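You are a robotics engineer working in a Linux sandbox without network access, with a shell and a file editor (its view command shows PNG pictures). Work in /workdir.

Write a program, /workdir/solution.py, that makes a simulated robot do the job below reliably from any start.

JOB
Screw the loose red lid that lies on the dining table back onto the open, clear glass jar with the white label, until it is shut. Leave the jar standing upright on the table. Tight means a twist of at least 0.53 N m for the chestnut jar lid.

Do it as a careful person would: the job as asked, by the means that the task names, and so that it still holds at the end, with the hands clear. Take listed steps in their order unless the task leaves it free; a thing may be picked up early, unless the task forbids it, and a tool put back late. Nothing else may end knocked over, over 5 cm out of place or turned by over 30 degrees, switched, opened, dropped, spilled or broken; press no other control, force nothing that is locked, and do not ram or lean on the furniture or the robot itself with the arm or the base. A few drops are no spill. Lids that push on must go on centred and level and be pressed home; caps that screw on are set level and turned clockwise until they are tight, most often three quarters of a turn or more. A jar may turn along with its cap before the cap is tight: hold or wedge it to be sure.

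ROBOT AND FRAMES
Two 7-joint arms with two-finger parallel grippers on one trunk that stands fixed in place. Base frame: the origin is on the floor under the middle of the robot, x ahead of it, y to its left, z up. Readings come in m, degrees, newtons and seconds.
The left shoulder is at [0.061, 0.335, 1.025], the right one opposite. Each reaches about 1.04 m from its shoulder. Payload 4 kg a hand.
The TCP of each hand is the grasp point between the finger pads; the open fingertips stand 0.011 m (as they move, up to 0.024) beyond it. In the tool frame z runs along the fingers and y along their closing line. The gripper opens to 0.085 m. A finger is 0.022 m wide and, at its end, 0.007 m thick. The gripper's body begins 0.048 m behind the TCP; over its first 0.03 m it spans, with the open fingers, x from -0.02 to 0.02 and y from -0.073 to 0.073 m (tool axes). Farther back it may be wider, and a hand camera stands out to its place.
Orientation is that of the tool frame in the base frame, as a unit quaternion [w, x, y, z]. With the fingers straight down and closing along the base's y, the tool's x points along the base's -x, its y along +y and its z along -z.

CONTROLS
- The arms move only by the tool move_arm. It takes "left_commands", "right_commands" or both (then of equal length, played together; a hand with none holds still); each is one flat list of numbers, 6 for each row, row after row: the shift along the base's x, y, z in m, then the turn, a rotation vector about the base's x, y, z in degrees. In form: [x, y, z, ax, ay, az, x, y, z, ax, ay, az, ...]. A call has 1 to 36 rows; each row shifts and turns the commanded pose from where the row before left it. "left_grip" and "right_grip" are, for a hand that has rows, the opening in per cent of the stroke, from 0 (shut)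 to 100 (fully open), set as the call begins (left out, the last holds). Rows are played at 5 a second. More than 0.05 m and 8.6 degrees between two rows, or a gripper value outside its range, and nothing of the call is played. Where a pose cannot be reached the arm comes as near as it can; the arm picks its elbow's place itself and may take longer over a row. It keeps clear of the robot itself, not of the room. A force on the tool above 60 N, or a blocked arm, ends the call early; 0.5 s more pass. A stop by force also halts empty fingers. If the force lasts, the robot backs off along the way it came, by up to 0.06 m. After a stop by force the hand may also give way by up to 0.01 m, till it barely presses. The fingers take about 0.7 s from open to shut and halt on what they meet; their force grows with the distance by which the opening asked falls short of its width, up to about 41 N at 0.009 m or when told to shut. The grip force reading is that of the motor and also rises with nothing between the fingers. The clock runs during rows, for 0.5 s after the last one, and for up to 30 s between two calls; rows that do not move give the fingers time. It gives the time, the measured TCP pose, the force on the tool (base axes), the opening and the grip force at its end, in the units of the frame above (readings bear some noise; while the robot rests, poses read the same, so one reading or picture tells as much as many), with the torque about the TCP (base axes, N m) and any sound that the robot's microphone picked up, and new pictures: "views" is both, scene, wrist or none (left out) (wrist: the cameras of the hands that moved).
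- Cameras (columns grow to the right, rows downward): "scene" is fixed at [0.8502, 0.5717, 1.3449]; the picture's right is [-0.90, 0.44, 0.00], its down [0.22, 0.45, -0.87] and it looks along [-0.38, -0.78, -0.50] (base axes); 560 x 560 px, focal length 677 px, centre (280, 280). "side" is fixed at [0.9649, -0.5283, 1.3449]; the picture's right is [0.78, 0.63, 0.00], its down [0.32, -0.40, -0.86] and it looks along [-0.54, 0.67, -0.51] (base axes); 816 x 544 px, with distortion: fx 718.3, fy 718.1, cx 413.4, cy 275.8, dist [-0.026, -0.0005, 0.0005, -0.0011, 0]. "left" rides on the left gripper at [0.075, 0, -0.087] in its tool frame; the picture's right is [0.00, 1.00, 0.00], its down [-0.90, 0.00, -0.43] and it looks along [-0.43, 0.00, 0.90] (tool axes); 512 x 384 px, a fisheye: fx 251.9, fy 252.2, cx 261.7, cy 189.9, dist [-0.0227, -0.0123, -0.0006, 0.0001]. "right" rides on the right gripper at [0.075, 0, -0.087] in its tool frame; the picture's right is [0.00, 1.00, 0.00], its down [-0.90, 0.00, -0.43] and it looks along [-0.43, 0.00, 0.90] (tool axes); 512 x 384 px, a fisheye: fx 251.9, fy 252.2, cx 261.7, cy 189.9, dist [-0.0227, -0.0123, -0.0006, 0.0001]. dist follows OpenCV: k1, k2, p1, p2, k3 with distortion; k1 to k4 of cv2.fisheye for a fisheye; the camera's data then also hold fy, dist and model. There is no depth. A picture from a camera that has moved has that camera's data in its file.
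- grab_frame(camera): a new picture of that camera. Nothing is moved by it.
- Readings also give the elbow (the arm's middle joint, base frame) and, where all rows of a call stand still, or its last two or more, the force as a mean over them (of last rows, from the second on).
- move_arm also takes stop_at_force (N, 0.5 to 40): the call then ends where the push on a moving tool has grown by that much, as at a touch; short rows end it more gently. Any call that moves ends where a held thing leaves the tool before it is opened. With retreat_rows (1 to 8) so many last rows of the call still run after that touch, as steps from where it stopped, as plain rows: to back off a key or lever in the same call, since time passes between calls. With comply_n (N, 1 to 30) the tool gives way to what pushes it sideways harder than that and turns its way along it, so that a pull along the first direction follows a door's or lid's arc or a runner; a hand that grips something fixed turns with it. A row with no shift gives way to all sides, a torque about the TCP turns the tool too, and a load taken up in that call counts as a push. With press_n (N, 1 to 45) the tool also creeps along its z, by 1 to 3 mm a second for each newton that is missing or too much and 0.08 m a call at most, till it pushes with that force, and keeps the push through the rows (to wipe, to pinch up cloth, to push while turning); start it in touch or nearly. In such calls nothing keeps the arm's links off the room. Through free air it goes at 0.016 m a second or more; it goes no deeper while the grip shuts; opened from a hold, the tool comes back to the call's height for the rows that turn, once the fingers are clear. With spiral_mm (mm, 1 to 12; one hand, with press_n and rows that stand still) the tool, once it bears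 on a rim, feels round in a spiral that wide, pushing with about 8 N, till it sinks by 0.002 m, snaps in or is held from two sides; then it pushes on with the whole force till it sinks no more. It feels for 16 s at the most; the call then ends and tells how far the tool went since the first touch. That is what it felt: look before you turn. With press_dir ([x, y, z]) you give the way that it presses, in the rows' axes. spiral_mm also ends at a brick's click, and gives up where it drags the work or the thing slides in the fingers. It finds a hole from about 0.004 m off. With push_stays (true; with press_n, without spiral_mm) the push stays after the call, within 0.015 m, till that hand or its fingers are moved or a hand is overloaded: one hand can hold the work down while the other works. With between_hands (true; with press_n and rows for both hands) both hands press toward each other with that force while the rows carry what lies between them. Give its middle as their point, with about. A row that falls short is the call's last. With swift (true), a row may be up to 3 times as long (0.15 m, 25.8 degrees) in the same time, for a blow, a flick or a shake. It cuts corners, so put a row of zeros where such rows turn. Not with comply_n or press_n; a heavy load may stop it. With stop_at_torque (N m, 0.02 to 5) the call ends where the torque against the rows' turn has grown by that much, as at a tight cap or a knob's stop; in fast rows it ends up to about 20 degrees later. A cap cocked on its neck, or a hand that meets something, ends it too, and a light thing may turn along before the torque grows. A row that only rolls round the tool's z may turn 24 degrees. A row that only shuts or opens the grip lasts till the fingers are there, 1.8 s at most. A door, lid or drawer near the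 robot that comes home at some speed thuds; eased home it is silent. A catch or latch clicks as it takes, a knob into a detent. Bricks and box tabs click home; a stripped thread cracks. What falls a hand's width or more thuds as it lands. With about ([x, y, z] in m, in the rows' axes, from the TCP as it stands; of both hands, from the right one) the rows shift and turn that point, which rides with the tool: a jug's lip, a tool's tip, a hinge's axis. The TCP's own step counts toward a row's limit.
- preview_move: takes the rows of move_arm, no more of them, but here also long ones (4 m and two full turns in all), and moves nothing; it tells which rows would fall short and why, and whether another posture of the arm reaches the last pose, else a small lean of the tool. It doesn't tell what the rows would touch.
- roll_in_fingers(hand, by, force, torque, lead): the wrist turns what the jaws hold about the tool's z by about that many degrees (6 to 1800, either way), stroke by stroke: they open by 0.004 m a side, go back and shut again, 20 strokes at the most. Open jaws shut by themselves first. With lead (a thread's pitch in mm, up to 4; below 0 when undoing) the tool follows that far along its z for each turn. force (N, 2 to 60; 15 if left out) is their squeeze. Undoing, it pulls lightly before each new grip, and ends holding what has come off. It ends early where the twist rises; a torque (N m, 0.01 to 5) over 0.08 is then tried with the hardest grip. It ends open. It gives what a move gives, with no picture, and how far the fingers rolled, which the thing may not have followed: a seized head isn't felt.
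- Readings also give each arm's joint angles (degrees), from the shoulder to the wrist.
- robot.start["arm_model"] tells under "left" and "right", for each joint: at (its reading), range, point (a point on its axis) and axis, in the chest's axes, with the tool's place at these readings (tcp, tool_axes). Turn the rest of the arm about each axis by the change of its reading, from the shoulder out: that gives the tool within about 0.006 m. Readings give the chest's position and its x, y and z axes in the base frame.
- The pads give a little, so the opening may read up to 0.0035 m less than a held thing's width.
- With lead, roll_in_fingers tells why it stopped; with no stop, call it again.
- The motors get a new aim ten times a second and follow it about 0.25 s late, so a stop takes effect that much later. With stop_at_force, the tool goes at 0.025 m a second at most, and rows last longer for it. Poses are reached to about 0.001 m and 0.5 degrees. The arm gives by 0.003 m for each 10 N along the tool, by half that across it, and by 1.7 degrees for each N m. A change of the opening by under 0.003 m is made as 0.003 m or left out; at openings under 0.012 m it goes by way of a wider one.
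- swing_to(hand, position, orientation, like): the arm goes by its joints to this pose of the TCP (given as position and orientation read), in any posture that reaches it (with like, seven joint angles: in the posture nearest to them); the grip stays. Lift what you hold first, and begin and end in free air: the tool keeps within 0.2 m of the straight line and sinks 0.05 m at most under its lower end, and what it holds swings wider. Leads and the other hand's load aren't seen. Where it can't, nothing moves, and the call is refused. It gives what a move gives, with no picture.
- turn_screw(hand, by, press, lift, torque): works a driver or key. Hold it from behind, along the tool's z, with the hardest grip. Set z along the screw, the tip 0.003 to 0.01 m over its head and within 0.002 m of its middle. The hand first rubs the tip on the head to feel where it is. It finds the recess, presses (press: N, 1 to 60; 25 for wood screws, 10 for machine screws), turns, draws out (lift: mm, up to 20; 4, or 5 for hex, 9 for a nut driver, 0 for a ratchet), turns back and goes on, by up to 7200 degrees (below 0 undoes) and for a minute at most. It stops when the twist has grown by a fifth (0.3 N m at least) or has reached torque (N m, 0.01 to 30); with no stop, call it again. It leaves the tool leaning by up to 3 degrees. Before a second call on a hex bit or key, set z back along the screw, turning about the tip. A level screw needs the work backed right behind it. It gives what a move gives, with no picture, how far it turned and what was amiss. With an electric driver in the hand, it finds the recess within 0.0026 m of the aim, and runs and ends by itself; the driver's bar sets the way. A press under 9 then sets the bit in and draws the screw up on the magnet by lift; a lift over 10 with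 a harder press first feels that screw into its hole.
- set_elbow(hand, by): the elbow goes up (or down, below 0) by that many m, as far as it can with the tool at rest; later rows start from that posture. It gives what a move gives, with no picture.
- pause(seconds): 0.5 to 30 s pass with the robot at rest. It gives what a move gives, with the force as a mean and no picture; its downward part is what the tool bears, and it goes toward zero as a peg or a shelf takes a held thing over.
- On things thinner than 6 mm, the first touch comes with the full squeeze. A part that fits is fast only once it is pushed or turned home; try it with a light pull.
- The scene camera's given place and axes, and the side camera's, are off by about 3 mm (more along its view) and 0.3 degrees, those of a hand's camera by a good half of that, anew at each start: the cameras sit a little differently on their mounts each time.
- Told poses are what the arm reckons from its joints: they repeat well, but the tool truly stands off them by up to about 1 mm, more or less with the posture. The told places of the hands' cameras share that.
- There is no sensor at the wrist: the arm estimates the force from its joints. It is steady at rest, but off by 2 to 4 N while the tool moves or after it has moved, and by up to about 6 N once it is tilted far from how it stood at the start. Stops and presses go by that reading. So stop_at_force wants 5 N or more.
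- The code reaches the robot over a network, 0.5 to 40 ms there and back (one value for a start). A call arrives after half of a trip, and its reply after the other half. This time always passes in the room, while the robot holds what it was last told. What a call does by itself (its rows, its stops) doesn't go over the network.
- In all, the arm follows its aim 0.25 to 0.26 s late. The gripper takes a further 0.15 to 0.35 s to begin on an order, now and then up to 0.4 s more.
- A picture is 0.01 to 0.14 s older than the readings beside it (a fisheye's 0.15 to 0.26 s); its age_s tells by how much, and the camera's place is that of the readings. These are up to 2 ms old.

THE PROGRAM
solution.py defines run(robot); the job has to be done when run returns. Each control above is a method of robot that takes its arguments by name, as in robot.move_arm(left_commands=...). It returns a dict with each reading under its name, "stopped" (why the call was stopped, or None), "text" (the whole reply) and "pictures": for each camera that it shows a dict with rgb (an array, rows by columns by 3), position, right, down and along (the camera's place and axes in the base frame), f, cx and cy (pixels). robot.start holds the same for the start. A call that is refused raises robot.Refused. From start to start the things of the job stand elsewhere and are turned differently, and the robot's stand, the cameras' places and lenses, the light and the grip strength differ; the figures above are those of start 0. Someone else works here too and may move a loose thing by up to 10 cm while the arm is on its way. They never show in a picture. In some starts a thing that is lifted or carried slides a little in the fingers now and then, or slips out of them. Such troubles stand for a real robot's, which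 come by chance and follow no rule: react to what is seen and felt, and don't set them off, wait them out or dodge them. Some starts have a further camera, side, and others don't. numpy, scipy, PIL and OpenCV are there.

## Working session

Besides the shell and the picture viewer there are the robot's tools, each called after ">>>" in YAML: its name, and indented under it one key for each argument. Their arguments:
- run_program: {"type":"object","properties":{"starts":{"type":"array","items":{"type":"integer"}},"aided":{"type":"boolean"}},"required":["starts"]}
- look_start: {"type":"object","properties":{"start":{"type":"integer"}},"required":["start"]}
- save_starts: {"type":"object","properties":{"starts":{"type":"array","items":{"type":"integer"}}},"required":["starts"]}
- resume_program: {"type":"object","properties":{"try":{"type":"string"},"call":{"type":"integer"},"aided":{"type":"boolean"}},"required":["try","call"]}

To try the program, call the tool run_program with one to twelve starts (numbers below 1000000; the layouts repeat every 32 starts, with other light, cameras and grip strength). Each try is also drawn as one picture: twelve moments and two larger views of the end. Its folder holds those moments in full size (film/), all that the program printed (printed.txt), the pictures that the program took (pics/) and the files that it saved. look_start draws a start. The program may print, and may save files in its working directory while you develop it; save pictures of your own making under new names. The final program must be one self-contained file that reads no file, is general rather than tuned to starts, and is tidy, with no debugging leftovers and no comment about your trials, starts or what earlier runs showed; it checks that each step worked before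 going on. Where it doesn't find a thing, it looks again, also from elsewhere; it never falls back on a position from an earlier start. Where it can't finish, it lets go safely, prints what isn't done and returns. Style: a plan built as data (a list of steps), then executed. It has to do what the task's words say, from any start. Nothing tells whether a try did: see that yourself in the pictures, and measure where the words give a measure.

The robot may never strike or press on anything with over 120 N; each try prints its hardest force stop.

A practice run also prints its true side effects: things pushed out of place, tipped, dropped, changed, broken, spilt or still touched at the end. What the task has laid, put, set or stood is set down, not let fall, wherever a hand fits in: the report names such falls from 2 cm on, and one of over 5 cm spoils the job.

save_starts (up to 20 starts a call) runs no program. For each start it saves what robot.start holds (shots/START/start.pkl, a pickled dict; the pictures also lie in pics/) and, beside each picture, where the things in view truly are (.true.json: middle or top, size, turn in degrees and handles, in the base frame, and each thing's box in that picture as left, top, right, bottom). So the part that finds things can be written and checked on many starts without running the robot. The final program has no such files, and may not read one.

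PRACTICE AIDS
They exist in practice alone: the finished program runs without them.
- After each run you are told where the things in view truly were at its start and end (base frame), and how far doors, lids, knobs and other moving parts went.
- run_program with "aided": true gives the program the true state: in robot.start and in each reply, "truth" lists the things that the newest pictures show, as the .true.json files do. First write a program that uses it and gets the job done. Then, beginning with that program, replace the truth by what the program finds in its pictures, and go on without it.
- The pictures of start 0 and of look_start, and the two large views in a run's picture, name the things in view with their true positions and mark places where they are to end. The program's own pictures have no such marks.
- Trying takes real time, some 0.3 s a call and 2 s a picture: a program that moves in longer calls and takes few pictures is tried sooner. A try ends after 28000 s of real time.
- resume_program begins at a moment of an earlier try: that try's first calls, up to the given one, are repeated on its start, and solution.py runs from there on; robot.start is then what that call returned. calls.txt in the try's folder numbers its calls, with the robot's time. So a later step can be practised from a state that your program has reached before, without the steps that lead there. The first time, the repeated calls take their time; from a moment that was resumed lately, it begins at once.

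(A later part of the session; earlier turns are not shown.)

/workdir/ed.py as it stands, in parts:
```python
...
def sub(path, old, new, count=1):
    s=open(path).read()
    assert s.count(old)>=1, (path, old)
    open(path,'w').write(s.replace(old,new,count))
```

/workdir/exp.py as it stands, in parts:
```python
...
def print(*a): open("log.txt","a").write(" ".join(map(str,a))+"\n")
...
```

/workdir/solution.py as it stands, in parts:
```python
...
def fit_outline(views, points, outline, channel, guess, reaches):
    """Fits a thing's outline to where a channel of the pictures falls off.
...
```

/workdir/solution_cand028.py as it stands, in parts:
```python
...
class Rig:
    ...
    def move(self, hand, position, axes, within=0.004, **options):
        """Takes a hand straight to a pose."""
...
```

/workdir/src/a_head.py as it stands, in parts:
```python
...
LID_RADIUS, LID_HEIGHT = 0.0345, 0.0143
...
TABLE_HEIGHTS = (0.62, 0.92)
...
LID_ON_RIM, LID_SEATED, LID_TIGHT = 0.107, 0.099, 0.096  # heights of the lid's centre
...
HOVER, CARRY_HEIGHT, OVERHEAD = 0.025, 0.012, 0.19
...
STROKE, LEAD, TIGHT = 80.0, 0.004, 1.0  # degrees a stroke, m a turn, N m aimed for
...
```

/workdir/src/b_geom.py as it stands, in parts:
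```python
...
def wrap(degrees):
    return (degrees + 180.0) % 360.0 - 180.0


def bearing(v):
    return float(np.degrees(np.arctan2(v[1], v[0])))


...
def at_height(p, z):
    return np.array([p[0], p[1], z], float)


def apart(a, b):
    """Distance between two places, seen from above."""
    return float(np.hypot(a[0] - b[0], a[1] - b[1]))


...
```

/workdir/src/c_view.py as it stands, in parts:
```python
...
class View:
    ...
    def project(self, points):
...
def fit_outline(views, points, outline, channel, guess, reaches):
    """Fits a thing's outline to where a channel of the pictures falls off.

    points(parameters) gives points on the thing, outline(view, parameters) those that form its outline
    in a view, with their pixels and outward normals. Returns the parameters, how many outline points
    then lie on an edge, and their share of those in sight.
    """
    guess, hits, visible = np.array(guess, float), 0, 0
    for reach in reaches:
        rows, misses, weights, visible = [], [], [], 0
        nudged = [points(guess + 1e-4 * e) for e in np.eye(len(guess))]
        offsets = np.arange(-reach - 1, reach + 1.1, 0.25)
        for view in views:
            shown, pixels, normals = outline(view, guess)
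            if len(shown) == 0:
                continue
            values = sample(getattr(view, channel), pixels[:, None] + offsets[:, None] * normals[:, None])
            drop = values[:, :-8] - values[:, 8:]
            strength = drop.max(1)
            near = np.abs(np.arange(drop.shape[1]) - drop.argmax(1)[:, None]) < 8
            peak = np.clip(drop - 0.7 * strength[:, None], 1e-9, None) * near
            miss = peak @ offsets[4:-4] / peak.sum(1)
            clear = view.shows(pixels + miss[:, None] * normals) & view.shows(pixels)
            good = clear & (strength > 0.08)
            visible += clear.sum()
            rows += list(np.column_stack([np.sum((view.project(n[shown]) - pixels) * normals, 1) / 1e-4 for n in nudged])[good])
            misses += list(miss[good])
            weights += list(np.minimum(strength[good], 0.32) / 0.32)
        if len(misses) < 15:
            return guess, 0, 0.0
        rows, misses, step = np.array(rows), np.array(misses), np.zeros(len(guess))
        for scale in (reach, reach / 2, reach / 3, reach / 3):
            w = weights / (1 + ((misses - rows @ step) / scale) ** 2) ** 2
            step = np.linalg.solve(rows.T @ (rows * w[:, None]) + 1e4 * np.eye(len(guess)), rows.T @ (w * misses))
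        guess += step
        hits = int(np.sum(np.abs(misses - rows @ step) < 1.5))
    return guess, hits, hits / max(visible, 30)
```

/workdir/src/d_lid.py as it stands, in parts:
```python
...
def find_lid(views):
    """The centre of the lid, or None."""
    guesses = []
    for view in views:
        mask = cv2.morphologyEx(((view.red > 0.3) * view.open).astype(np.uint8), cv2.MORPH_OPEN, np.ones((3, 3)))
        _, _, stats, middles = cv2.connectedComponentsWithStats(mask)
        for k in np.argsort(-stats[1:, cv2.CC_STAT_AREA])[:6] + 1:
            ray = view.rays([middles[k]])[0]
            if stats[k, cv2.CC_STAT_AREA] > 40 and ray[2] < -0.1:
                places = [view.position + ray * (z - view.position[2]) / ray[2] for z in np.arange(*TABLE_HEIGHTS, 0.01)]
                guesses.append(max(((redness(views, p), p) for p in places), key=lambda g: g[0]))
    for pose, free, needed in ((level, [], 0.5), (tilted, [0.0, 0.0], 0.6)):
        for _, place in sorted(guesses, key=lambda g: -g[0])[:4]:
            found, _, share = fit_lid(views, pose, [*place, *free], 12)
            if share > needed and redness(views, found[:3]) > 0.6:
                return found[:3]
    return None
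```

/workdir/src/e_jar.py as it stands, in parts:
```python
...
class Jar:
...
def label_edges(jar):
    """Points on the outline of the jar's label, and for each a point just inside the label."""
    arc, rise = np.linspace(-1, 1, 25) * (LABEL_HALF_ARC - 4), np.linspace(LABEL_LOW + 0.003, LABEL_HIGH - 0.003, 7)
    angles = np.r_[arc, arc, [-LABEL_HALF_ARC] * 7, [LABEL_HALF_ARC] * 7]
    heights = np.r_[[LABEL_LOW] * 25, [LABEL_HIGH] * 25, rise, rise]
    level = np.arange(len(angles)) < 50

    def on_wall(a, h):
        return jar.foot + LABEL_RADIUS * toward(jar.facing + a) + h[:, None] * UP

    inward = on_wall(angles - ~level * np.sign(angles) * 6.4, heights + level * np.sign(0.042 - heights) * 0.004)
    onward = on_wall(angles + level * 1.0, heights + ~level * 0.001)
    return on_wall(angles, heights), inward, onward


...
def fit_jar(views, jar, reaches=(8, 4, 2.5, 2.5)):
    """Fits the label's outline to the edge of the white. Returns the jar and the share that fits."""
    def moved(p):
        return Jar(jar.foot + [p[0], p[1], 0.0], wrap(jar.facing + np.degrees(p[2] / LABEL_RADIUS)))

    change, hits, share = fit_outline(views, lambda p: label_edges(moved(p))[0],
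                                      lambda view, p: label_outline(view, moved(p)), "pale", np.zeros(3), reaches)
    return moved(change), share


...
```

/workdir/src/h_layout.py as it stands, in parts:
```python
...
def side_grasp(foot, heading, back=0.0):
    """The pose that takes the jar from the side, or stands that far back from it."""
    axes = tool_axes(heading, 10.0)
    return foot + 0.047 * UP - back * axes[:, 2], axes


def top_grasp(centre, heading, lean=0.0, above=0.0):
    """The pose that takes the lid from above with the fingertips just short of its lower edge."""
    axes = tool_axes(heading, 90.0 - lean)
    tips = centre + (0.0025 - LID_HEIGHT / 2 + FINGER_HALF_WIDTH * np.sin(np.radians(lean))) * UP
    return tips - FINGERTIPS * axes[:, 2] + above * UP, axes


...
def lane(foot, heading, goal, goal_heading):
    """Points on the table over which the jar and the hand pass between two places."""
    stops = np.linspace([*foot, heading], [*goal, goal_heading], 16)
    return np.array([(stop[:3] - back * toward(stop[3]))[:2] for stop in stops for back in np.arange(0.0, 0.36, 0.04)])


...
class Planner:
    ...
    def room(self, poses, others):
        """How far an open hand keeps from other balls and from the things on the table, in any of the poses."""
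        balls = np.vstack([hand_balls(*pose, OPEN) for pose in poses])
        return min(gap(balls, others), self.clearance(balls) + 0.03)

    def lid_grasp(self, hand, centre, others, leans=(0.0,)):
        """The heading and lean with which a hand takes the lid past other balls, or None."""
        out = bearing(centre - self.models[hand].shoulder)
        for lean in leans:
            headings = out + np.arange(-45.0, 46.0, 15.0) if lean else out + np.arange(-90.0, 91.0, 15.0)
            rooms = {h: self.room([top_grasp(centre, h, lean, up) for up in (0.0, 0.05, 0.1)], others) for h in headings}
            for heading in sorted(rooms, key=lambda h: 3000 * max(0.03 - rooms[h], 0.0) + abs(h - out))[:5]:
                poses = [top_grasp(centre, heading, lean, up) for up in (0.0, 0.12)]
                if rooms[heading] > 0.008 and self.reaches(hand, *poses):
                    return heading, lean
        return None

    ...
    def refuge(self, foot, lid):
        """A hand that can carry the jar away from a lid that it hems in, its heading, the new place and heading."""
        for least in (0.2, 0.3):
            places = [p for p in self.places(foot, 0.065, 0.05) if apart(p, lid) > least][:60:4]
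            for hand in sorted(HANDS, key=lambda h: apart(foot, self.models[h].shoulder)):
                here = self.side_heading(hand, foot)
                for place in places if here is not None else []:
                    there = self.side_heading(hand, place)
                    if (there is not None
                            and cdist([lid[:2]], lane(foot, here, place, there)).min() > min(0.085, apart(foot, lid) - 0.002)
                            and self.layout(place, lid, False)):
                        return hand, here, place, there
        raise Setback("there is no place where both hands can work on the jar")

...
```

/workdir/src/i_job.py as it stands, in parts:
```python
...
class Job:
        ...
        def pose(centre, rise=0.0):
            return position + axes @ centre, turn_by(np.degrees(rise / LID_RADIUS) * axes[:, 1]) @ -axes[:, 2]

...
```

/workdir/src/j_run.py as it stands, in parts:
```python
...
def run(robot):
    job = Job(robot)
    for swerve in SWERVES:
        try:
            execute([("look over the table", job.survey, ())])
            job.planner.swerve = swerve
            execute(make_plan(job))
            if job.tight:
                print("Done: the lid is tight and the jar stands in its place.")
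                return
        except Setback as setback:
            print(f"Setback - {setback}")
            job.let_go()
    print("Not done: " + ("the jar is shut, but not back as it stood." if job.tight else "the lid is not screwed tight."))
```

```bash
cd /workdir && cat src/i_job.py
```

```text
# ---------------------------------------------------------------- the steps

class Job:
    """What is known of the jar and the lid, and the steps that act on them."""

    def __init__(self, robot):
        self.rig = Rig(robot)
        self.first_views = [View(name, picture, self.rig.balls()) for name, picture in robot.start["pictures"].items()]
        self.table = self.planner = self.jar = self.home = self.lid = None
        self.table_felt = self.upturned = self.lid_on = self.askew = self.tight = False
        self.lid_normal = UP
        self.turned = 0.0     # how far the lid has been turned on the jar
        self.taken_at = {}    # for a hand that grips something, the pose in which it took it
        self.table_seen = {}  # for a hand, the table's height as its camera has it
        self.axis = None      # the jar's foot as the turning hand's camera has it

    # ---- looking

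    def watch(self, hand, aim, farthest=0.56):
        """Takes a hand to where its camera overlooks a place on the table."""
        model = self.rig.models[hand]
        heading, distance = bearing(aim - model.shoulder), apart(aim, model.shoulder)
        out = np.clip(distance - 0.28, 0.42, farthest)
        position = at_height(model.shoulder + out * toward(heading), aim[2] + 0.26)
        pitch = np.clip(np.degrees(np.arctan2(0.36, distance - out)) - 20, 25, 75)
        while pitch < 75 and model.solve(position, tool_axes(heading, pitch - 3)) is None:
            pitch += 5
        self.rig.swing(hand, position, tool_axes(heading, pitch))

    def recognise(self, views):
        """Finds the lid and the jar anew in the views, and tells whether both were there."""
        lid = find_lid(views)
        if lid is None:
            return False
        table = lid[2] - LID_HEIGHT / 2 if self.table is None else self.table
        self.lid, self.lid_on = lid, lid[2] > table + LID_TIGHT - 0.02
        if self.lid_on:
            self.follow_lid(views)
            return True
        self.askew, self.tight, self.turned = False, False, 0.0
        jar = find_jar(views, table)
        self.jar = jar or self.jar
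        return jar is not None

    def follow_lid(self, views):
        """Places the jar under the lid that is on it, unless its label shows that a loose lid lies off it."""
        jar, share = refit_jar(views, Jar(at_height(self.lid, self.table), self.jar.facing))
        if share < 0.6 or apart(jar.foot, self.lid) > 0.01:
            reach = 0.01 if self.turned else 0.03
            jar = find_jar(views, self.table, self.lid - reach, self.lid + reach, 0.002)
        if jar and not self.turned and (self.askew or apart(jar.foot, self.lid) > 0.008):
            self.jar, self.askew = jar, True
        else:
            self.jar = Jar(at_height(self.lid, self.table), (jar or self.jar).facing)

    def survey(self):
        """Looks over the table, from further places if need be, until the lid and the jar are found."""
        if self.table is None:
            self.recognise(self.first_views)
        known = [p for p in (self.jar and self.jar.foot, self.lid) if p is not None]
        height = known[0][2] if known else np.mean(TABLE_HEIGHTS) + 0.05
        aims = [at_height(np.mean(known, 0), height)] if known else []
        aims += [at_height(np.mean([AREA_LOW, AREA_HIGH], 0) + [0.0, y], height) for y in (0.0, -0.3, 0.3)]
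        views = self.first_views if self.table is None else []
        for aim in aims:
            for hand in sorted(HANDS, key=lambda h: apart(aim, self.rig.models[h].shoulder)):
                self.watch(hand, aim)
            views = [view for view in views if view.name in HANDS] + self.rig.look(self.rig.cameras)
            if self.recognise(views):
                break
        else:
            raise Setback("the lid and the jar were not both found")
        if self.table is None:
            self.table = self.jar.foot[2]
            self.planner = Planner(self.rig.models, TableMap(views, self.table, [self.lid, self.jar.foot]), self.table)

    def check_jar(self, hand):
        """Corrects the jar's place with a hand's camera, the others helping in doubt, and returns by how much."""
        rig, before = self.rig, self.jar
        views, others = rig.look([hand]), [name for name in rig.cameras if name != hand]
        if self.lid_on:
            self.check_lid(hand)
            self.follow_lid(views)
        else:
            jar, share = refit_jar(views, before)
            if share < 0.6:
                views += rig.look(others)
                jar, share = refit_jar(views[1:], before)
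            if share < 0.52:
                jar = find_jar(views, self.table, before.foot - 0.03, before.foot + 0.03, 0.002)
            if jar is None or apart(jar.foot, before.foot) > 0.02:
                raise Setback("the jar is no longer where it stood")
            self.jar = jar
        if abs(wrap(self.jar.facing - before.facing)) > 8:
            fits = [refit_jar([view], Jar(self.jar.foot, before.facing)) for view in rig.look(others)]
            votes = np.array([before.facing, self.jar.facing] + [jar.facing for jar, share in fits if share > 0.6])
            self.jar = Jar(self.jar.foot, wrap(before.facing + np.median(wrap(votes - before.facing))))
        return apart(self.jar.foot, before.foot)

    def check_lid(self, hand):
        """Corrects the lid's place with a hand's camera, and returns by how much."""
        views = self.rig.look_closely(hand)
        (lid, _, share), normal = fit_lid(views, level, self.lid), UP
        if self.lid_on and not self.tight and (self.askew or share < 0.55):
            found, _, share = fit_lid(views, tilted, [*self.lid, 0.0, 0.0])
            lid, normal = tilted(found)
        if share < 0.55 or np.linalg.norm(lid - self.lid) > 0.02:
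            raise Setback("the lid is no longer where it lay")
        change, self.lid, self.lid_normal = apart(lid, self.lid), lid, normal
        self.askew = self.askew or tilt_of(normal) > 7
        return change

    def lid_height(self, hand):
        """How high over the table a hand's camera has just seen the lid's centre."""
        return self.lid[2] - self.table_seen.get(hand, self.table)

    def check_held_lid(self, hand):
        """The centre of the gripped lid in the tool's axes, and its tilt about the closing line."""
        position, axes = self.rig.pose(hand)

        def pose(centre, rise=0.0):
            return position + axes @ centre, turn_by(np.degrees(rise / LID_RADIUS) * axes[:, 1]) @ -axes[:, 2]

        views = self.rig.look_closely(hand)
        found, _, share = fit_lid(views, lambda p: pose(p[:3], p[3]), [0.0, 0.0, FINGERTIPS - 0.005, 0.0], 24)
        if share < 0.7 or not self.holds(hand):
            raise Setback("the lid is not in the fingers as it should be")
        tilt = np.degrees(found[3] / LID_RADIUS)
        return (found[:3], tilt) if abs(tilt) > 3 else (fit_lid(views, pose, found[:3], 4)[0], 0.0)

    def measure_jar(self, hand, heading):
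        """Brings a hand's camera straight over the jar to find its axis."""
        axes, axis = tool_axes(heading, 90.0), self.jar.foot
        position = axis + 0.205 * UP - CAMERA_OUT * toward(heading)
        for _ in range(6):
            self.travel(hand, position, axes)
            view = self.rig.look_closely(hand)[0]
            axis, clearness = find_axis(view, axis)
            if clearness > 2.0 and apart(axis, view.position) < 0.003:
                self.axis = axis
                return
            position = position + at_height(axis - view.position, 0.0)
        raise Setback("the jar's mouth could not be made out")

    # ---- holding and carrying

    def travel(self, hand, position, axes):
        """Takes a hand to a pose over the top of what stands on the table."""
        now, now_axes = self.rig.pose(hand)
        height = self.table + OVERHEAD
        if apart(now, position) > 0.03:
            if now[2] < height - 0.005:
                self.rig.move(hand, at_height(now, height), now_axes, within=0.01)
            if position[2] < height:
                self.rig.move(hand, at_height(position, height), axes, within=0.01, speed=0.2)
        self.rig.move(hand, position, axes)

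    def holds(self, hand):
        return 0.064 < self.rig.width(hand) < 0.075

    def close_on(self, hand, thing):
        self.rig.grip(hand, 0)
        if not self.holds(hand):
            raise Setback(f"the fingers did not close on the {thing}")
        self.taken_at[hand] = self.rig.pose(hand)

    def open_hand(self, hand):
        self.rig.grip(hand, 100)
        self.taken_at.pop(hand, None)
        if self.rig.width(hand) < OPEN - 0.004:
            raise Setback(f"the {hand} hand did not open")

    def lower(self, hand, height):
        """Lowers a hand to a height, or until what it holds is borne."""
        for _ in range(2):
            if not self.rig.shift(hand, (height - self.rig.pose(hand)[0][2]) * UP, speed=0.02, stop_at_force=10):
                break

    def carry(self, hand, thing, by, turn=0.0):
        """Carries what a hand holds just over the table, sets it down and lets go."""
        position, axes = self.rig.pose(hand)
        lifted = position + CARRY_HEIGHT * UP
        for goal in ((lifted, axes), (lifted + at_height(by, 0.0), turn_by(turn * UP) @ axes)):
            self.rig.move(hand, *goal, speed=0.08)
            if not self.holds(hand):
                raise Setback(f"the {thing} slipped out of the fingers")
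        self.lower(hand, position[2])
        self.open_hand(hand)

    def stand_by(self, hand):
        """Lifts an open hand clear and has it watch the jar."""
        rise = self.table + 0.17 - self.rig.pose(hand)[0][2]
        if rise > 0:
            self.rig.shift(hand, rise * UP, speed=0.12)
        self.watch(hand, self.jar.foot, farthest=0.48)

    def set_down(self, hand):
        """Takes what a hand holds back down to the height from which it was taken."""
        if hand in self.taken_at and self.holds(hand):
            position, axes = self.taken_at[hand]
            if self.rig.pose(hand)[0][2] > position[2] + 0.03:
                self.travel(hand, position + CARRY_HEIGHT * UP, axes)
            self.lower(hand, position[2])

    def let_go(self):
        """Sets down whatever is held, opens both hands and takes them clear, the upper one first."""
        if self.table is not None:
            for hand in sorted(HANDS, key=lambda h: self.rig.pose(h)[1][2, 2]):
                for action in (self.set_down, self.open_hand, self.stand_by):
                    with suppress(Setback):
                        action(hand)

    # ---- the jar

    def approach_jar(self, hand, heading):
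        """Brings an open hand up to the jar from the side, with an eye on it."""
        rig = self.rig
        position, axes = rig.pose(hand)
        if np.linalg.norm(position - side_grasp(self.jar.foot, heading)[0]) > 0.10 or abs(wrap(bearing(axes[:, 2]) - heading)) > 50:
            position, axes = side_grasp(self.jar.foot, heading, STANDOFF)
            self.travel(hand, at_height(position, self.table + OVERHEAD), tool_axes(heading, 35.0))
            rig.move(hand, position, axes, speed=0.12)
            self.check_jar(hand)
        for _ in range(4):
            rig.move(hand, *side_grasp(self.jar.foot, heading, CLOSE_BY), speed=0.08)
            if self.check_jar(hand) < 0.004:
                return
        raise Setback("the jar does not keep still")

    def take_jar(self, hand, heading):
        self.approach_jar(hand, heading)
        self.rig.move(hand, *side_grasp(self.jar.foot, heading), speed=0.06)
        self.close_on(hand, "jar")
        self.home = self.home or self.jar

    def release_jar(self, hand, heading):
        self.open_hand(hand)
        self.approach_jar(hand, heading)

    def move_jar(self, hand, place, heading):
        """Carries the gripped jar to a place, where the hand has that heading, and lets go."""
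        turn = wrap(heading - bearing(self.rig.pose(hand)[1][:, 2]))
        self.carry(hand, "jar", place - self.jar.foot, turn)
        self.jar = Jar(at_height(place, self.table), wrap(self.jar.facing + turn))
        if self.lid_on:
            self.lid = at_height(place, self.lid[2])

    def at_home(self, degrees=22):
        return apart(self.jar.foot, self.home.foot) < 0.025 and abs(wrap(self.jar.facing - self.home.facing)) < degrees

    def return_jar(self, hand):
        """Puts the shut jar back where and as it first stood, and sees that it stands upright."""
        for _ in range(2):
            if not self.at_home(12):
                here, there = self.planner.headings(hand, self.jar, self.home)
                self.take_jar(hand, here)
                self.move_jar(hand, self.home.foot, there)
                self.approach_jar(hand, there)
        if abs(self.lid_height(hand) - LID_TIGHT) > 0.01:
            raise Setback("the shut jar does not stand upright")
        if not self.at_home():
            raise Setback("the jar does not stand as it first did")

    # ---- the lid

    def lid_grasp(self, hand, centre, leans=(0.0,)):
        """The heading and lean with which a hand reaches the lid on the table, past the jar and its holder."""
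        others = [jar_balls(self.jar.foot), *(self.rig.balls([other]) for other in self.taken_at if other != hand)]
        grasp = self.planner.lid_grasp(hand, centre, np.vstack(others), leans)
        if grasp is None:
            raise Setback("the lid's place on the table cannot be reached")
        return grasp

    def approach_lid(self, hand, leans):
        """Brings an open hand down over the lid, with an eye on it. Returns the grasp's heading and lean."""
        grasp = self.lid_grasp(hand, self.lid, leans)
        if np.linalg.norm(self.rig.pose(hand)[0] - self.lid) > 0.06:
            self.travel(hand, *top_grasp(self.lid, *grasp, 0.12))
            self.check_lid(hand)
        for _ in range(4):
            self.rig.move(hand, *top_grasp(self.lid, *grasp, 0.03))
            if self.check_lid(hand) < 0.003:
                self.upturned = shows_hollow(self.rig.look_closely(hand)[0], self.lid)
                return grasp
        raise Setback("the lid does not keep still")

    def feel_table(self, hand):
        """Measures the table's height by a light touch of the fingertips on either side of the lid."""
        heading, lean = self.approach_lid(hand, LEANS)
        self.rig.move(hand, *top_grasp(self.lid, heading, lean, 0.004), speed=0.08)
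        self.lower(hand, self.lid[2] - 0.012)
        position, axes = self.rig.pose(hand)
        table = position[2] + OPEN_FINGERTIPS * axes[2, 2] - FINGER_HALF_WIDTH * abs(axes[2, 0])
        self.rig.shift(hand, 0.03 * UP)
        if abs(self.lid[2] - LID_HEIGHT / 2 - table) > 0.009:
            raise Setback("the table was not felt where it was seen")
        self.table = self.planner.table = table
        self.jar, self.table_felt = Jar(at_height(self.jar.foot, table), self.jar.facing), True

    def take_lid(self, hand, leans=(0.0,)):
        """Grips the lid on the table by its edge."""
        grasp = self.approach_lid(hand, leans)
        self.rig.move(hand, *top_grasp(at_height(self.lid, self.table + LID_HEIGHT / 2), *grasp), speed=0.05, within=0.002)
        self.close_on(hand, "lid")

    def put_lid_aside(self, hand, place):
        self.take_lid(hand, LEANS)
        self.carry(hand, "lid", place - self.lid)
        self.lid = at_height(place, self.lid[2])
        self.rig.shift(hand, 0.06 * UP)
        self.check_lid(hand)

    def lay_lid_down(self, hand, place, grasp=None):
        self.taken_at[hand] = top_grasp(place, *grasp or self.lid_grasp(hand, place))
        self.set_down(hand)
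        self.open_hand(hand)
        self.lid = place
        self.rig.shift(hand, 0.06 * UP)
        self.check_lid(hand)

    def hand_lid_over(self, giver, taker, place, grasp):
        """Holds the upturned lid out to the other hand, which takes it by its top and brings it over a place."""
        rig = self.rig
        if not self.upturned:
            raise Setback("the lid lies top up after all")
        meeting, giving = at_height(MEETING, self.table + 0.26), tool_axes(-90.0 if giver == "left" else 90.0, 0.0)
        onward, ahead = giving[:, 2], toward(0.0)
        on_edge = np.column_stack([ahead, np.cross(onward, ahead), onward])
        offset, taking = (on_edge @ part for part in top_grasp(np.zeros(3), 0.0, grasp[1], above=-0.006))
        rig.shift(giver, 0.2 * UP)
        rig.move(giver, meeting - 0.1 * onward, giving)
        rig.swing(taker, meeting + offset - 0.07 * taking[:, 2], taking)
        rig.move(giver, meeting, giving)
        views = rig.look_closely(giver) + rig.look_closely(taker)
        centre, _, share = fit_lid(views, lambda p: (p, onward), meeting + 0.012 * onward, 24)
        if share < 0.55 or not self.holds(giver):
            raise Setback("the lid is not in the fingers as it should be")
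        rig.move(taker, centre + offset, taking, speed=0.04, within=0.002)
        self.close_on(taker, "lid")
        self.taken_at[taker], self.upturned = top_grasp(place, *grasp), False
        self.open_hand(giver)
        rig.shift(giver, -0.1 * onward)
        self.stand_by(giver)
        position, axes = self.taken_at[taker]
        rig.move(taker, at_height(position, self.table + OVERHEAD), axes, within=0.01)

    def line_up(self, hand, heading, height):
        """Holds the lid level over the jar's axis, with its centre that high over the table."""
        centre, tilt = self.check_held_lid(hand)
        if abs(centre[0]) > 0.012 or abs(tilt) > 20:
            raise Setback("the lid has slid too far in the fingers")
        axes = tool_axes(heading, 90.0)
        axes = turn_by(-tilt * axes[:, 1]) @ axes
        aim = at_height(self.axis, self.table_seen[hand] + height)
        for _ in range(4):
            self.rig.move(hand, aim - axes @ centre, axes, speed=0.06)
            position, now_axes = self.rig.pose(hand)
            if apart(position + now_axes @ centre, aim) < 0.0006 or height > LID_ON_RIM + 0.01:
                break

    def seat_lid(self, hand, heading):
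        """Lifts the gripped lid over the jar and sets it level onto the neck."""
        rig = self.rig
        if self.upturned:
            raise Setback("the lid lies top down")
        position, axes = rig.pose(hand)
        self.table_seen[hand] = (position + axes @ self.check_held_lid(hand)[0])[2] - LID_HEIGHT / 2
        rig.move(hand, position + (LID_ON_RIM - LID_HEIGHT / 2 + HOVER) * UP, axes, speed=0.1)
        for attempt in range(4):
            self.line_up(hand, heading, LID_ON_RIM + HOVER)
            self.line_up(hand, heading, LID_ON_RIM + 0.005)
            self.lower(hand, rig.pose(hand)[0][2] - (LID_ON_RIM - LID_SEATED) - 0.007)
            if attempt and not self.sits(hand):
                rig.play(hand, rig.STILL * 5, press_n=8, spiral_mm=4)
            if self.sits(hand):
                self.lid_on = True
                self.open_hand(hand)
                return
            rig.shift(hand, HOVER * UP, speed=0.05)
            self.measure_jar(hand, heading)
        raise Setback("the lid would not go onto the neck")

    def sits(self, hand):
        """Whether the gripped lid has sunk level onto the neck."""
        centre, tilt = self.check_held_lid(hand)
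        position, axes = self.rig.pose(hand)
        self.lid = position + axes @ centre
        return self.lid_height(hand) < LID_SEATED + 0.003 and tilt_of(turn_by(tilt * axes[:, 1]) @ -axes[:, 2]) < 4

    def centre_on_lid(self, hand, heading):
        """Finds the seated lid's centre from both ends of the stroke, which shows up the camera's own offset."""
        seen, turns = [], (-STROKE / 2, STROKE / 2)
        self.travel(hand, *top_grasp(self.lid, heading, above=0.025))
        for turn in turns:
            self.rig.move(hand, *top_grasp(self.lid, heading + turn, above=0.025), speed=0.3)
            self.check_lid(hand)
            seen.append(self.lid)
        sights = np.vstack([np.hstack([np.eye(2), turn_by(turn * UP)[:2, :2]]) for turn in turns])
        solved = np.linalg.solve(sights, np.ravel([p[:2] for p in seen]))
        self.lid = at_height(solved[:2], np.mean(seen, 0)[2])
        if self.askew or self.lid_height(hand) > LID_SEATED + 0.004:
            self.askew = True
            raise Setback("the lid lies on the rim")

    def grip_lid(self, hand, heading):
        """Grips the lid on the jar's neck, with the hand at that heading."""
        position, axes = top_grasp(at_height(self.lid, self.table + max(LID_SEATED - LEAD * self.turned / 360, LID_TIGHT)), heading)
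        self.rig.move(hand, position, axes, within=0.0015, speed=0.06 if self.rig.pose(hand)[0][2] > position[2] + 0.01 else 0.3)
        self.close_on(hand, "lid")

    def stroke(self, hand, holder, heading):
        """Turns the lid clockwise by one stroke, or until it is tight. Returns the twist at the end."""
        rig = self.rig
        self.grip_lid(hand, heading + STROKE / 2)
        idle, before = rig.twist(hand, holder), self.turned
        rig.play(hand, [np.r_[-5 * LEAD / 360 * UP, -5 * UP]] * int(STROKE / 5), press_n=5, stop_at_torque=0.6)
        for _ in range(int(STROKE / 2)):
            twist = rig.twist(hand, holder) - idle
            angle = wrap(heading + STROKE / 2 - bearing(rig.pose(hand)[1][:, 0]))
            self.turned = before + angle
            if twist > TIGHT or angle > STROKE + (6 if twist > 0.3 else -3):
                break
            rig.shift(hand, np.zeros(3), -2 * UP)
        self.open_hand(hand)
        if not self.holds(holder):
            raise Setback("the jar has left the holding hand")
        return twist

    def screw(self, hand, holder, heading):
        """Turns the lid, stroke by stroke, until both hands feel it tight, and sees that it has come down."""
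        if any(self.stroke(hand, holder, heading) > 0.85 * TIGHT for _ in range(9)):
            self.rig.move(hand, *top_grasp(self.lid, heading, above=0.025), speed=0.3)
            self.check_lid(hand)
            self.tight = self.turned > 200 or self.lid_height(hand) < (LID_SEATED + LID_TIGHT) / 2
        if not self.tight:
            self.askew = True
            raise Setback("the lid does not run down its thread")

    def take_lid_off(self, hand, heading):
        """Undoes a lid that sits badly and lifts it off."""
        rig = self.rig
        self.travel(hand, *top_grasp(self.lid, heading, above=0.03))
        self.check_lid(hand)
        for _ in range(int(np.ceil(min(self.turned, 360) / STROKE))):
            self.grip_lid(hand, heading - STROKE / 2)
            rig.shift(hand, np.zeros(3), STROKE * UP, speed=0.08)
            self.open_hand(hand)
            self.turned = max(min(self.turned, 360) - STROKE, 0.0)
        offset, axes = top_grasp(np.zeros(3), heading)
        roll = turn_by(np.degrees(np.arcsin(self.lid_normal @ axes[:, 1])) * axes[:, 0])
        if self.rig.pose(hand)[0][2] > self.lid[2] + HOVER:
            rig.move(hand, self.lid + roll @ (offset + HOVER * UP), roll @ axes)
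        rig.move(hand, self.lid + roll @ offset, roll @ axes, speed=0.06)
        self.close_on(hand, "lid")
        rig.move(hand, self.lid + offset + HOVER * UP, roll @ axes, speed=0.03, stop_at_force=15)
        self.lid_on = self.askew = False
```

```bash
cd /workdir && cat build.py devhook.py faults.py sm.py ed.py
```

```text
import glob,sys
parts=sorted(glob.glob('/workdir/src/[a-y]_*.py'))
if 'exp' in sys.argv: parts=[p for p in parts if not p.endswith('j_run.py')]+['/workdir/src/z_exp.py']
s='\n\n\n'.join(open(p).read().strip('\n') for p in parts)+'\n'
if 'dev' in sys.argv or 'exp' in sys.argv: s+=open('/workdir/devhook.py').read()
for a in sys.argv:
    if a.startswith('fault='): s+='FAULT = %r\n'%a[6:]+open('/workdir/faults.py').read()
compile(s,'solution.py','exec')
open('/workdir/solution.py','w').write(s); print(len(s.splitlines()),'lines')

# ---- dev only
import pickle, traceback, time as _time
_print = print
np.set_printoptions(precision=4, suppress=True, linewidth=220)
_LOG = open('log.txt', 'w'); _DATA = []; _S = dict(tag='', truth={}, clock=0.0)
def log(*a): _LOG.write(' '.join(map(str, a)) + '\n'); _LOG.flush()
def mark(tag): _S['tag'] = tag
def _truth(r):
    for t in r.get('truth') or []: _S['truth'][t['name']] = t
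    return ' | '.join('%s %s y%.0f t%s' % (t['name'][9:], t['centre'], t['yaw'], t['tilt']) for t in r.get('truth') or [] if t['name'].startswith('chestnut jar'))
class _Spy:
    def __init__(s, robot): s.r = robot; s.start = robot.start; s.Refused = robot.Refused; s.n = 0; _truth(robot.start)
    def __getattr__(s, name):
        def call(**kw):
            s.n += 1
            try: r = getattr(s.r, name)(**kw)
            except s.r.Refused as e:
                log('  #%d' % s.n, name, 'REFUSED', e); raise
            hs = [h for h in HANDS if h + '_commands' in kw or kw.get('hand') == h] or (HANDS if name == 'pause' else [])
            txt = ''
            for h in hs:
                if h + '_commands' in kw:
                    rows = np.reshape(kw[h + '_commands'], (-1, 6)); txt += ' d%s n%d' % (np.round(rows.sum(0) * [1e3, 1e3, 1e3, 1, 1, 1], 1), len(rows))
                w, x, y, z = r[h + '_orientation']; R = Rotation.from_quat([x, y, z, w]).as_matrix()
                txt += ' %s p%s hd%.1f pt%.1f rl%.1f F%s T%s w%.4f' % (h[0], np.array(r[h + '_position']), bearing(R[:, 1]) + 90, np.degrees(np.arctan2(-R[2, 2], R[2, 0])), np.degrees(R[2, 1]), np.array(r[h + '_wrist_force']), np.array(r[h + '_ft_torque']), r[h + '_width'])
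                if name == 'swing_to' or 'press_n' in kw: txt += ' q%s' % np.round(r[h + '_joint angles'])
            opts = {k: v for k, v in kw.items() if not k.endswith('commands') and k not in ('hand', 'position', 'orientation', 'like')}
            _S['clock'] = r.get('clock', _S['clock'])
            log('  #%d t%.1f' % (s.n, _S['clock']), name[:5], opts or '', txt, ('STOP ' + r['stopped']) if r.get('stopped') else '', r.get('sound') or '', _truth(r))
            if name == 'grab_frame': _S['pic'] = r['pictures']
            return r
        return call
_look = Rig.look
def _spy_look(self, cameras, hidden=None):
    out = []
    for c in cameras:
        out += _look(self, [c], hidden)
        _DATA.append(dict(tag=_S['tag'], cam=c, n=self.robot.n, pic=_S['pic'][c], balls=self.balls() if hidden is None else hidden, truth=dict(_S['truth']), poses={h: self.pose(h) for h in HANDS}, widths={h: self.width(h) for h in HANDS}))
    return out
Rig.look = _spy_look
def _trace(name):
    f = getattr(Job, name)
    def g(self, *a, **k):
        old = _S['tag']; mark(name)
        if not name.startswith(('check', 'recognise')): log('>', name, *[x for x in a if not isinstance(x, (list, np.ndarray)) or np.size(x) < 4])
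        try: r = f(self, *a, **k)
        except Setback as e:
            log('!!', name, e); raise
        finally: mark(old)
        if name.startswith(('check', 'recognise', 'measure')): log('=', name, r, 'jar', self.jar and self.jar.foot, self.jar and round(self.jar.facing), 'lid', self.lid, 'axis', self.axis if name == 'measure_jar' else '')
        if name == 'feel_table': log('== table', self.table)
        if name == 'return_jar': log('== home', self.home, self.jar, self.lid_height(a[0]))
        if name in ('sits', 'centre_on_lid', 'screw', 'stroke'): log('==', name, r, 'height %.4f turned %.1f' % (self.lid_height(a[0]), self.turned), 'off', self.lid - self.axis if name == 'sits' else '')
        return r
    setattr(Job, name, g)
for _n in list(vars(Job)):
    if not _n.startswith('_') and callable(getattr(Job, _n)) and _n not in ('holds', 'travel', 'lower', 'open_hand', 'close_on', 'watch', 'lid_height', 'at_home', 'grip_lid', 'lid_grasp', 'follow_lid'): _trace(_n)
_run = run
def run(robot):
    try: _run(_Spy(robot))
    except Exception: _print(traceback.format_exc()[-600:])
    finally: pickle.dump(_DATA, open('data.pkl', 'wb'))

# ---- injected faults (dev only)
_F = dict(done=False)
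_line_up, _sits, _measure = Job.line_up, Job.sits, Job.measure_jar
def _f_line_up(self, hand, heading, height):
    if not _F['done']:
        if FAULT == 'drop_way':
            _F['done'] = True; self.rig.shift(hand, 0.25 * at_height(self.axis - self.rig.pose(hand)[0], 0)); self.rig.grip(hand, 100); self.rig.grip(hand, 0)
        if FAULT.startswith('drop_at'):
            _F['done'] = True; _line_up(self, hand, heading, height); self.rig.shift(hand, float(FAULT[7:]) * 1e-3 * toward(heading + 20)); self.rig.grip(hand, 100); self.rig.grip(hand, 0)
        if FAULT.startswith('offset'):
            _F['done'] = True; self.axis = self.axis + float(FAULT[6:]) * 1e-3 * toward(heading + 50)
        if FAULT.startswith('tilt') and height < LID_ON_RIM + 0.01:
            _line_up(self, hand, heading, height); p, a = self.rig.pose(hand)
            self.rig.move(hand, p, turn_by(float(FAULT[4:]) * a[:, 1]) @ a); return
    return _line_up(self, hand, heading, height)
def _f_sits(self, hand):
    r = _sits(self, hand)
    if FAULT.startswith('tilt') and not _F['done']:
        _F['done'] = True; self.rig.shift(hand, np.zeros(3), -40 * UP, speed=0.08, stop_at_torque=0.8); return True
    return r
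Job.line_up, Job.sits = _f_line_up, _f_sits
_screw = Job.screw
def _f_screw(self, hand, holder, heading):
    if FAULT == 'undo' and not _F['done']:
        _F['done'] = True; self.stroke(hand, holder, heading); self.stroke(hand, holder, heading); self.askew = True; raise Setback('injected')
    return _screw(self, hand, holder, heading)
Job.screw = _f_screw
import sys,glob,re
for r in sorted(glob.glob('/workdir/runs/%s_start*'%sys.argv[1])):
    L=open(r+'/log.txt').read().split('\n')
    o=[]
    for l in L:
        if l.startswith('== sits'): o.append('sits %s %s off%s'%(l.split()[2][0],l.split()[4],re.sub(r'\s+',' ',l[l.index('['):])[:17]))
        if l.startswith('== table'): o.append('tab%.4f'%float(l.split()[2]))
        if l.startswith('> move_jar'): o.append('mv')
        if l.startswith('== centre'): o.append('c'+l.split()[4])
        if l.startswith('== stroke'): o.append('%.2f'%float(l.split()[2]))
        if l.startswith('== screw'): o.append('h%s t%s'%(l.split()[4],l.split()[6]))
        if l.startswith('!!') and not (o and o[-1].startswith('!!')): o.append('!!'+l.split()[1])
        if 'STOP' in l and 'stop_at' not in l: o.append('STOP'+l.split()[0])
    T=[re.findall(r'jar \[(.*?)\] y(-?\d+)',l) for l in L]; T=[t[0] for t in T if t]
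    g=[re.findall(r'jar \[(.*?)\] y(-?\d+)',L[i-1]) for i,l in enumerate(L) if l.startswith(('> move_jar','> measure_jar'))]; g=[t[0] for t in g if t]
    if g: o.append('home d%.0fmm %d°'%(1e3*sum((a-b)**2 for a,b in zip(eval(g[0][0]),eval(T[-1][0])))**.5,(int(T[-1][1])-int(g[0][1])+180)%360-180))
    print(r.split('start')[-1],' '.join(o))
H,G,L,I,J=('/workdir/src/'+n for n in ('a_head.py','g_rig.py','h_layout.py','i_job.py','j_run.py'))
def sub(path, old, new, count=1):
    s=open(path).read()
    assert s.count(old)>=1, (path, old)
    open(path,'w').write(s.replace(old,new,count))
```

```bash
cd /workdir && cp -r src src_bak033 && python3 - <<'E'
from ed import *
E_='/workdir/src/e_jar.py'
sub(E_,"""    level = np.arange(len(angles)) < 50
""","""    lengthwise = np.arange(len(angles)) < 2 * len(arc)
""")
sub(E_,"""    inward = on_wall(angles - ~level * np.sign(angles) * 6.4, heights + level * np.sign(0.042 - heights) * 0.004)
    onward = on_wall(angles + level * 1.0, heights + ~level * 0.001)
""","""    inward = on_wall(angles - ~lengthwise * np.sign(angles) * 6.4,
                     heights + lengthwise * np.sign(heights.mean() - heights) * 0.004)
    onward = on_wall(angles + lengthwise * 1.0, heights + ~lengthwise * 0.001)
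""")
sub(E_,"    change, hits, share = fit_outline(views, lambda p: label_edges(moved(p))[0],\n                                      lambda view","    change, _, share = fit_outline(views, lambda p: label_edges(moved(p))[0],\n                                   lambda view")
E
python3 build.py && awk 'length>120{print FILENAME": "FNR": "length}' src/[a-j]*.py; python3 -m pyflakes solution.py 2>&1 | head; python3 - <<'E'
import re,ast
s=open('/workdir/solution.py').read()
t=ast.parse(s)
names=set()
for n in ast.walk(t):
    if isinstance(n,(ast.FunctionDef,ast.ClassDef)): names.add(n.name)
for n in t.body:
    if isinstance(n,ast.Assign):
        for x in ast.walk(n.targets[0]):
            if isinstance(x,ast.Name): names.add(x.id)
for n in sorted(names):
    c=len(re.findall(r'\b'+n+r'\b',s))
    if c<2: print('unused',n)
# unused locals
for f in ast.walk(t):
    if isinstance(f,ast.FunctionDef):
        st={x.id for x in ast.walk(f) if isinstance(x,ast.Name) and isinstance(x.ctx,ast.Store)}
        ld={x.id for x in ast.walk(f) if isinstance(x,ast.Name) and isinstance(x.ctx,ast.Load)}
        ar={a.arg for a in f.args.args}
        u=(st|ar)-ld-{'_','self'}
        if u: print(f.name,u)
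E
```

```text
1350 lines
src/c_view.py: 97: 128
src/d_lid.py: 64: 121
src/h_layout.py: 77: 121
src/h_layout.py: 173: 125
src/i_job.py: 219: 132
src/i_job.py: 303: 123
src/i_job.py: 407: 132
src/i_job.py: 408: 129
src/j_run.py: 91: 122
python3.13: No module named pyflakes
```

```bash
cd /workdir && grep -n "fit_outline\|fit_lid(" src/[a-j]*.py
```

```text
src/c_view.py:72:def fit_outline(views, points, outline, channel, guess, reaches):
src/d_lid.py:26:def fit_lid(views, pose, guess, reach=16):
src/d_lid.py:32:    rough = fit_outline(views, *model, "red", guess, (reach, reach / 2, 4))[0]
src/d_lid.py:33:    return fit_outline(views, *model, "ruddy", rough, (2.5, 2.5))
src/d_lid.py:68:            found, _, share = fit_lid(views, pose, [*place, *free], 12)
src/e_jar.py:40:    change, _, share = fit_outline(views, lambda p: label_edges(moved(p))[0],
src/i_job.py:103:        (lid, _, share), normal = fit_lid(views, level, self.lid), UP
src/i_job.py:105:            found, _, share = fit_lid(views, tilted, [*self.lid, 0.0, 0.0])
src/i_job.py:125:        found, _, share = fit_lid(views, lambda p: pose(p[:3], p[3]), [0.0, 0.0, FINGERTIPS - 0.005, 0.0], 24)
src/i_job.py:129:        return (found[:3], tilt) if abs(tilt) > 3 else (fit_lid(views, pose, found[:3], 4)[0], 0.0)
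src/i_job.py:335:        centre, _, share = fit_lid(views, lambda p: (p, onward), meeting + 0.012 * onward, 24)
```

```bash
cd /workdir && python3 - <<'E'
from ed import *
C,D,E_='/workdir/src/c_view.py','/workdir/src/d_lid.py','/workdir/src/e_jar.py'
sub(C,"""Returns the parameters, how many outline points
    then lie on an edge, and their share of those in sight.""","""Returns the parameters, and the share of the
    outline points in sight that then lie on an edge.""")
sub(C,"    guess, hits, visible = np.array(guess, float), 0, 0\n","    guess, share = np.array(guess, float), 0.0\n")
sub(C,"""            rows += list(np.column_stack([np.sum((view.project(n[shown]) - pixels) * normals, 1) / 1e-4 for n in nudged])[good])
""","""            slopes = [np.sum((view.project(n[shown]) - pixels) * normals, 1) / 1e-4 for n in nudged]
            rows += list(np.column_stack(slopes)[good])
""")
sub(C,"            return guess, 0, 0.0\n","            return guess, 0.0\n")
sub(C,"""        hits = int(np.sum(np.abs(misses - rows @ step) < 1.5))
    return guess, hits, hits / max(visible, 30)""","""        share = np.sum(np.abs(misses - rows @ step) < 1.5) / max(visible, 30)
    return guess, share""")
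sub(D,"found, _, share = fit_lid","found, share = fit_lid")
sub(D,"""                places = [view.position + ray * (z - view.position[2]) / ray[2] for z in np.arange(*TABLE_HEIGHTS, 0.01)]
""","""                drops = np.arange(*TABLE_HEIGHTS, 0.01) - view.position[2]
                places = view.position + ray * drops[:, None] / ray[2]
""")
sub(E_,"    change, _, share = fit_outline(views, lambda p: label_edges(moved(p))[0],\n                                   lambda view","    change, share = fit_outline(views, lambda p: label_edges(moved(p))[0],\n                                lambda view")
sub(I,"(lid, _, share), normal","(lid, share), normal")
sub(I,"found, _, share = fit_lid","found, share = fit_lid",2)
sub(I,"centre, _, share = fit_lid","centre, share = fit_lid")
sub(L,"""            rooms = {h: self.room([top_grasp(centre, h, lean, up) for up in (0.0, 0.05, 0.1)], others) for h in headings}
""","""            rooms = {h: self.room([top_grasp(centre, h, lean, up) for up in (0.0, 0.05, 0.1)], others)
                     for h in headings}
""")
sub(L,"""        for least in (0.2, 0.3):
            places = [p for p in self.places(foot, 0.065, 0.05) if apart(p, lid) > least][:60:4]""","""        berth = min(0.085, apart(foot, lid) - 0.002)
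        for least in (0.2, 0.3):
            places = [p for p in self.places(foot, 0.065, 0.05) if apart(p, lid) > least][:60:4]""")
sub(L,"""                    if (there is not None
                            and cdist([lid[:2]], lane(foot, here, place, there)).min() > min(0.085, apart(foot, lid) - 0.002)
""","""                    if (there is not None and cdist([lid[:2]], lane(foot, here, place, there)).min() > berth
""")
sub(I,"""        if np.linalg.norm(position - side_grasp(self.jar.foot, heading)[0]) > 0.10 or abs(wrap(bearing(axes[:, 2]) - heading)) > 50:
""","""        distance = np.linalg.norm(position - side_grasp(self.jar.foot, heading)[0])
        if distance > 0.10 or abs(wrap(bearing(axes[:, 2]) - heading)) > 50:
""")
sub(I,"""        self.rig.move(hand, *top_grasp(at_height(self.lid, self.table + LID_HEIGHT / 2), *grasp), speed=0.05, within=0.002)
""","""        centre = at_height(self.lid, self.table + LID_HEIGHT / 2)
        self.rig.move(hand, *top_grasp(centre, *grasp), speed=0.05, within=0.002)
""")
sub(I,"""        position, axes = top_grasp(at_height(self.lid, self.table + max(LID_SEATED - LEAD * self.turned / 360, LID_TIGHT)), heading)
        self.rig.move(hand, position, axes, within=0.0015, speed=0.06 if self.rig.pose(hand)[0][2] > position[2] + 0.01 else 0.3)
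""","""        height = max(LID_SEATED - LEAD * self.turned / 360, LID_TIGHT)
        position, axes = top_grasp(at_height(self.lid, self.table + height), heading)
        from_above = self.rig.pose(hand)[0][2] > position[2] + 0.01
        self.rig.move(hand, position, axes, within=0.0015, speed=0.06 if from_above else 0.3)
""")
sub(I,"        if self.rig.pose(hand)[0][2] > self.lid[2] + HOVER:\n            rig.move","        if rig.pose(hand)[0][2] > self.lid[2] + HOVER:\n            rig.move")
sub(J,"""    print("Not done: " + ("the jar is shut, but not back as it stood." if job.tight else "the lid is not screwed tight."))""","""    print("Not done:", "the jar is shut, but not back as it stood." if job.tight else "the lid is not screwed tight.")""")
E
python3 build.py && awk 'length>120{print FILENAME": "FNR": "length}' src/[a-j]*.py; python3 build.py dev fault=drop_at5
```

```text
1357 lines
1449 lines
```

>>> run_program:
  starts: [14,3,22]
  aided: true

```text
start 14: the program ran to its end; ended at 330 s after 230 calls; force stops 0; side effects: none; picture: runs/034_start14/film.png
truly, at the start (base frame, m): chestnut jar middle [0.738, -0.05, 0.8], turned 158.0 degrees; chestnut jar lid middle [0.672, 0.106, 0.757], turned -45.0 degrees
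truly, at the end (base frame, m): chestnut jar middle [0.733, -0.05, 0.8], turned 165.0 degrees; chestnut jar lid middle [0.733, -0.05, 0.846], turned 0.0 degrees; cartridge lock lever middle [0.816, 0.289, 0.808], slid to 0.0 (shut 0.0, open 0.024)
truly, parts that move: cartridge lock lever slides from 0 (shut) to 24 (open) mm: 0 at the start, 0 to 0 on the way, 0 at the end; table stove knob turns from 0 (shut) to 140 (open) degrees: 0 at the start, 0 to 0 on the way, 0 at the end; cartridge cover turns from 0 (shut) to 110 (open) degrees: -0 at the start, -0 to -0 on the way, -0 at the end
Setback - set the lid on the jar: the lid is not in the fingers as it should be
Setback - centre the hand on the lid: the lid lies on the rim
Done: the lid is tight and the jar stands in its place.

start 3: the program ran to its end; ended at 354 s after 256 calls; force stops 0; side effects: none; picture: runs/034_start3/film.png
truly, at the start (base frame, m): chestnut jar middle [0.974, -0.065, 0.8], turned -178.0 degrees
truly, at the end (base frame, m): chestnut jar middle [0.967, -0.064, 0.8], turned 180.0 degrees
truly, parts that move: cartridge lock lever slides from 0 (shut) to 24 (open) mm: 0 at the start, 0 to 0 on the way, 0 at the end; table stove knob turns from 0 (shut) to 140 (open) degrees: 0 at the start, 0 to 0 on the way, 0 at the end; cartridge cover turns from 0 (shut) to 110 (open) degrees: -0 at the start, -0 to -0 on the way, -0 at the end
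Setback - set the lid on the jar: the lid is not in the fingers as it should be
Setback - centre the hand on the lid: the lid lies on the rim
Done: the lid is tight and the jar stands in its place.

start 22: the program ran to its end; ended at 337 s after 233 calls; force stops 0; side effects: none; picture: runs/034_start22/film.png
truly, at the start (base frame, m): chestnut jar middle [0.828, 0.038, 0.8], turned -1.0 degrees
truly, at the end (base frame, m): chestnut jar middle [0.83, 0.038, 0.8], turned -3.0 degrees; chestnut jar lid middle [0.83, 0.038, 0.846], turned 39.0 degrees
truly, parts that move: cartridge lock lever slides from 0 (shut) to 24 (open) mm: 0 at the start, 0 to 0 on the way, 0 at the end; table stove knob turns from 0 (shut) to 140 (open) degrees: 0 at the start, 0 to 0 on the way, 0 at the end; cartridge cover turns from 0 (shut) to 110 (open) degrees: -0 at the start, -0 to -0 on the way, -0 at the end
Setback - set the lid on the jar: the lid is not in the fingers as it should be
Setback - centre the hand on the lid: the lid lies on the rim
Done: the lid is tight and the jar stands in its place.
```

```bash
cd /workdir && python3 sm.py 034; tail -n 3 runs/034_start3/log.txt | cut -c1-400; grep -n "chestnut\|lid \[" runs/034_start3/log.txt | tail -2 | cut -c1-400; python3 build.py
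```

```text
14 tab0.7498 mv !!check_held_lid sits T 0.0997 off[-0.0002 -0.0002  c0.1000 0.04 0.04 -0.09 1.13 h0.0961 t278.8 mv home d4mm 7°
22 tab0.7491 mv !!check_held_lid sits T 0.0996 off[ 0.0003 -0.0004  c0.1000 0.08 0.16 0.02 1.29 h0.0966 t274.3 mv home d2mm -3°
3 tab0.7497 mv !!check_held_lid sits T 0.0999 off[-0.0002 -0.0006  c0.0993 0.13 0.13 0.04 1.02 h0.0966 t278.1 mv home d7mm -3°
  #254 t349.5 move_   d[  0.    0.  110.4   0.    0.    0. ] n7 r p[ 0.9036 -0.0832  0.92  ] hd16.8 pt10.3 rl0.3 F[ 2.9 -4.6 -0.4] T[ 0.16 -0.13  0.79] w0.0852   jar [0.967, -0.064, 0.8] y180 t0 | jar lid [0.967, -0.064, 0.846] y24 t0
  #255 t352.8 swing   r p[ 0.5181 -0.1968  1.0097] hd16.5 pt39.9 rl-0.0 F[ 2.8 -2.2  0. ] T[0.2  0.07 0.4 ] w0.0852 q[ 13.   4.  -3. 134.   5.  -9.  -4.]   jar [0.967, -0.064, 0.8] y180 t0
  #256 t353.9 move_   d[-0.3 -0.  -0.  -0.   0.1  0.2] n3 r p[ 0.518  -0.1968  1.0096] hd17.0 pt40.0 rl-0.0 F[ 2.9 -2.1 -0.1] T[0.22 0.03 0.39] w0.0852   jar [0.967, -0.064, 0.8] y180 t0
381:= check_jar 0.0020721076814163237 jar [ 0.9731 -0.06    0.7497] -1 lid [ 0.9731 -0.06    0.8421] axis 
384:  #254 t349.5 move_   d[  0.    0.  110.4   0.    0.    0. ] n7 r p[ 0.9036 -0.0832  0.92  ] hd16.8 pt10.3 rl0.3 F[ 2.9 -4.6 -0.4] T[ 0.16 -0.13  0.79] w0.0852   jar [0.967, -0.064, 0.8] y180 t0 | jar lid [0.967, -0.064, 0.846] y24 t0
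1357 lines
```

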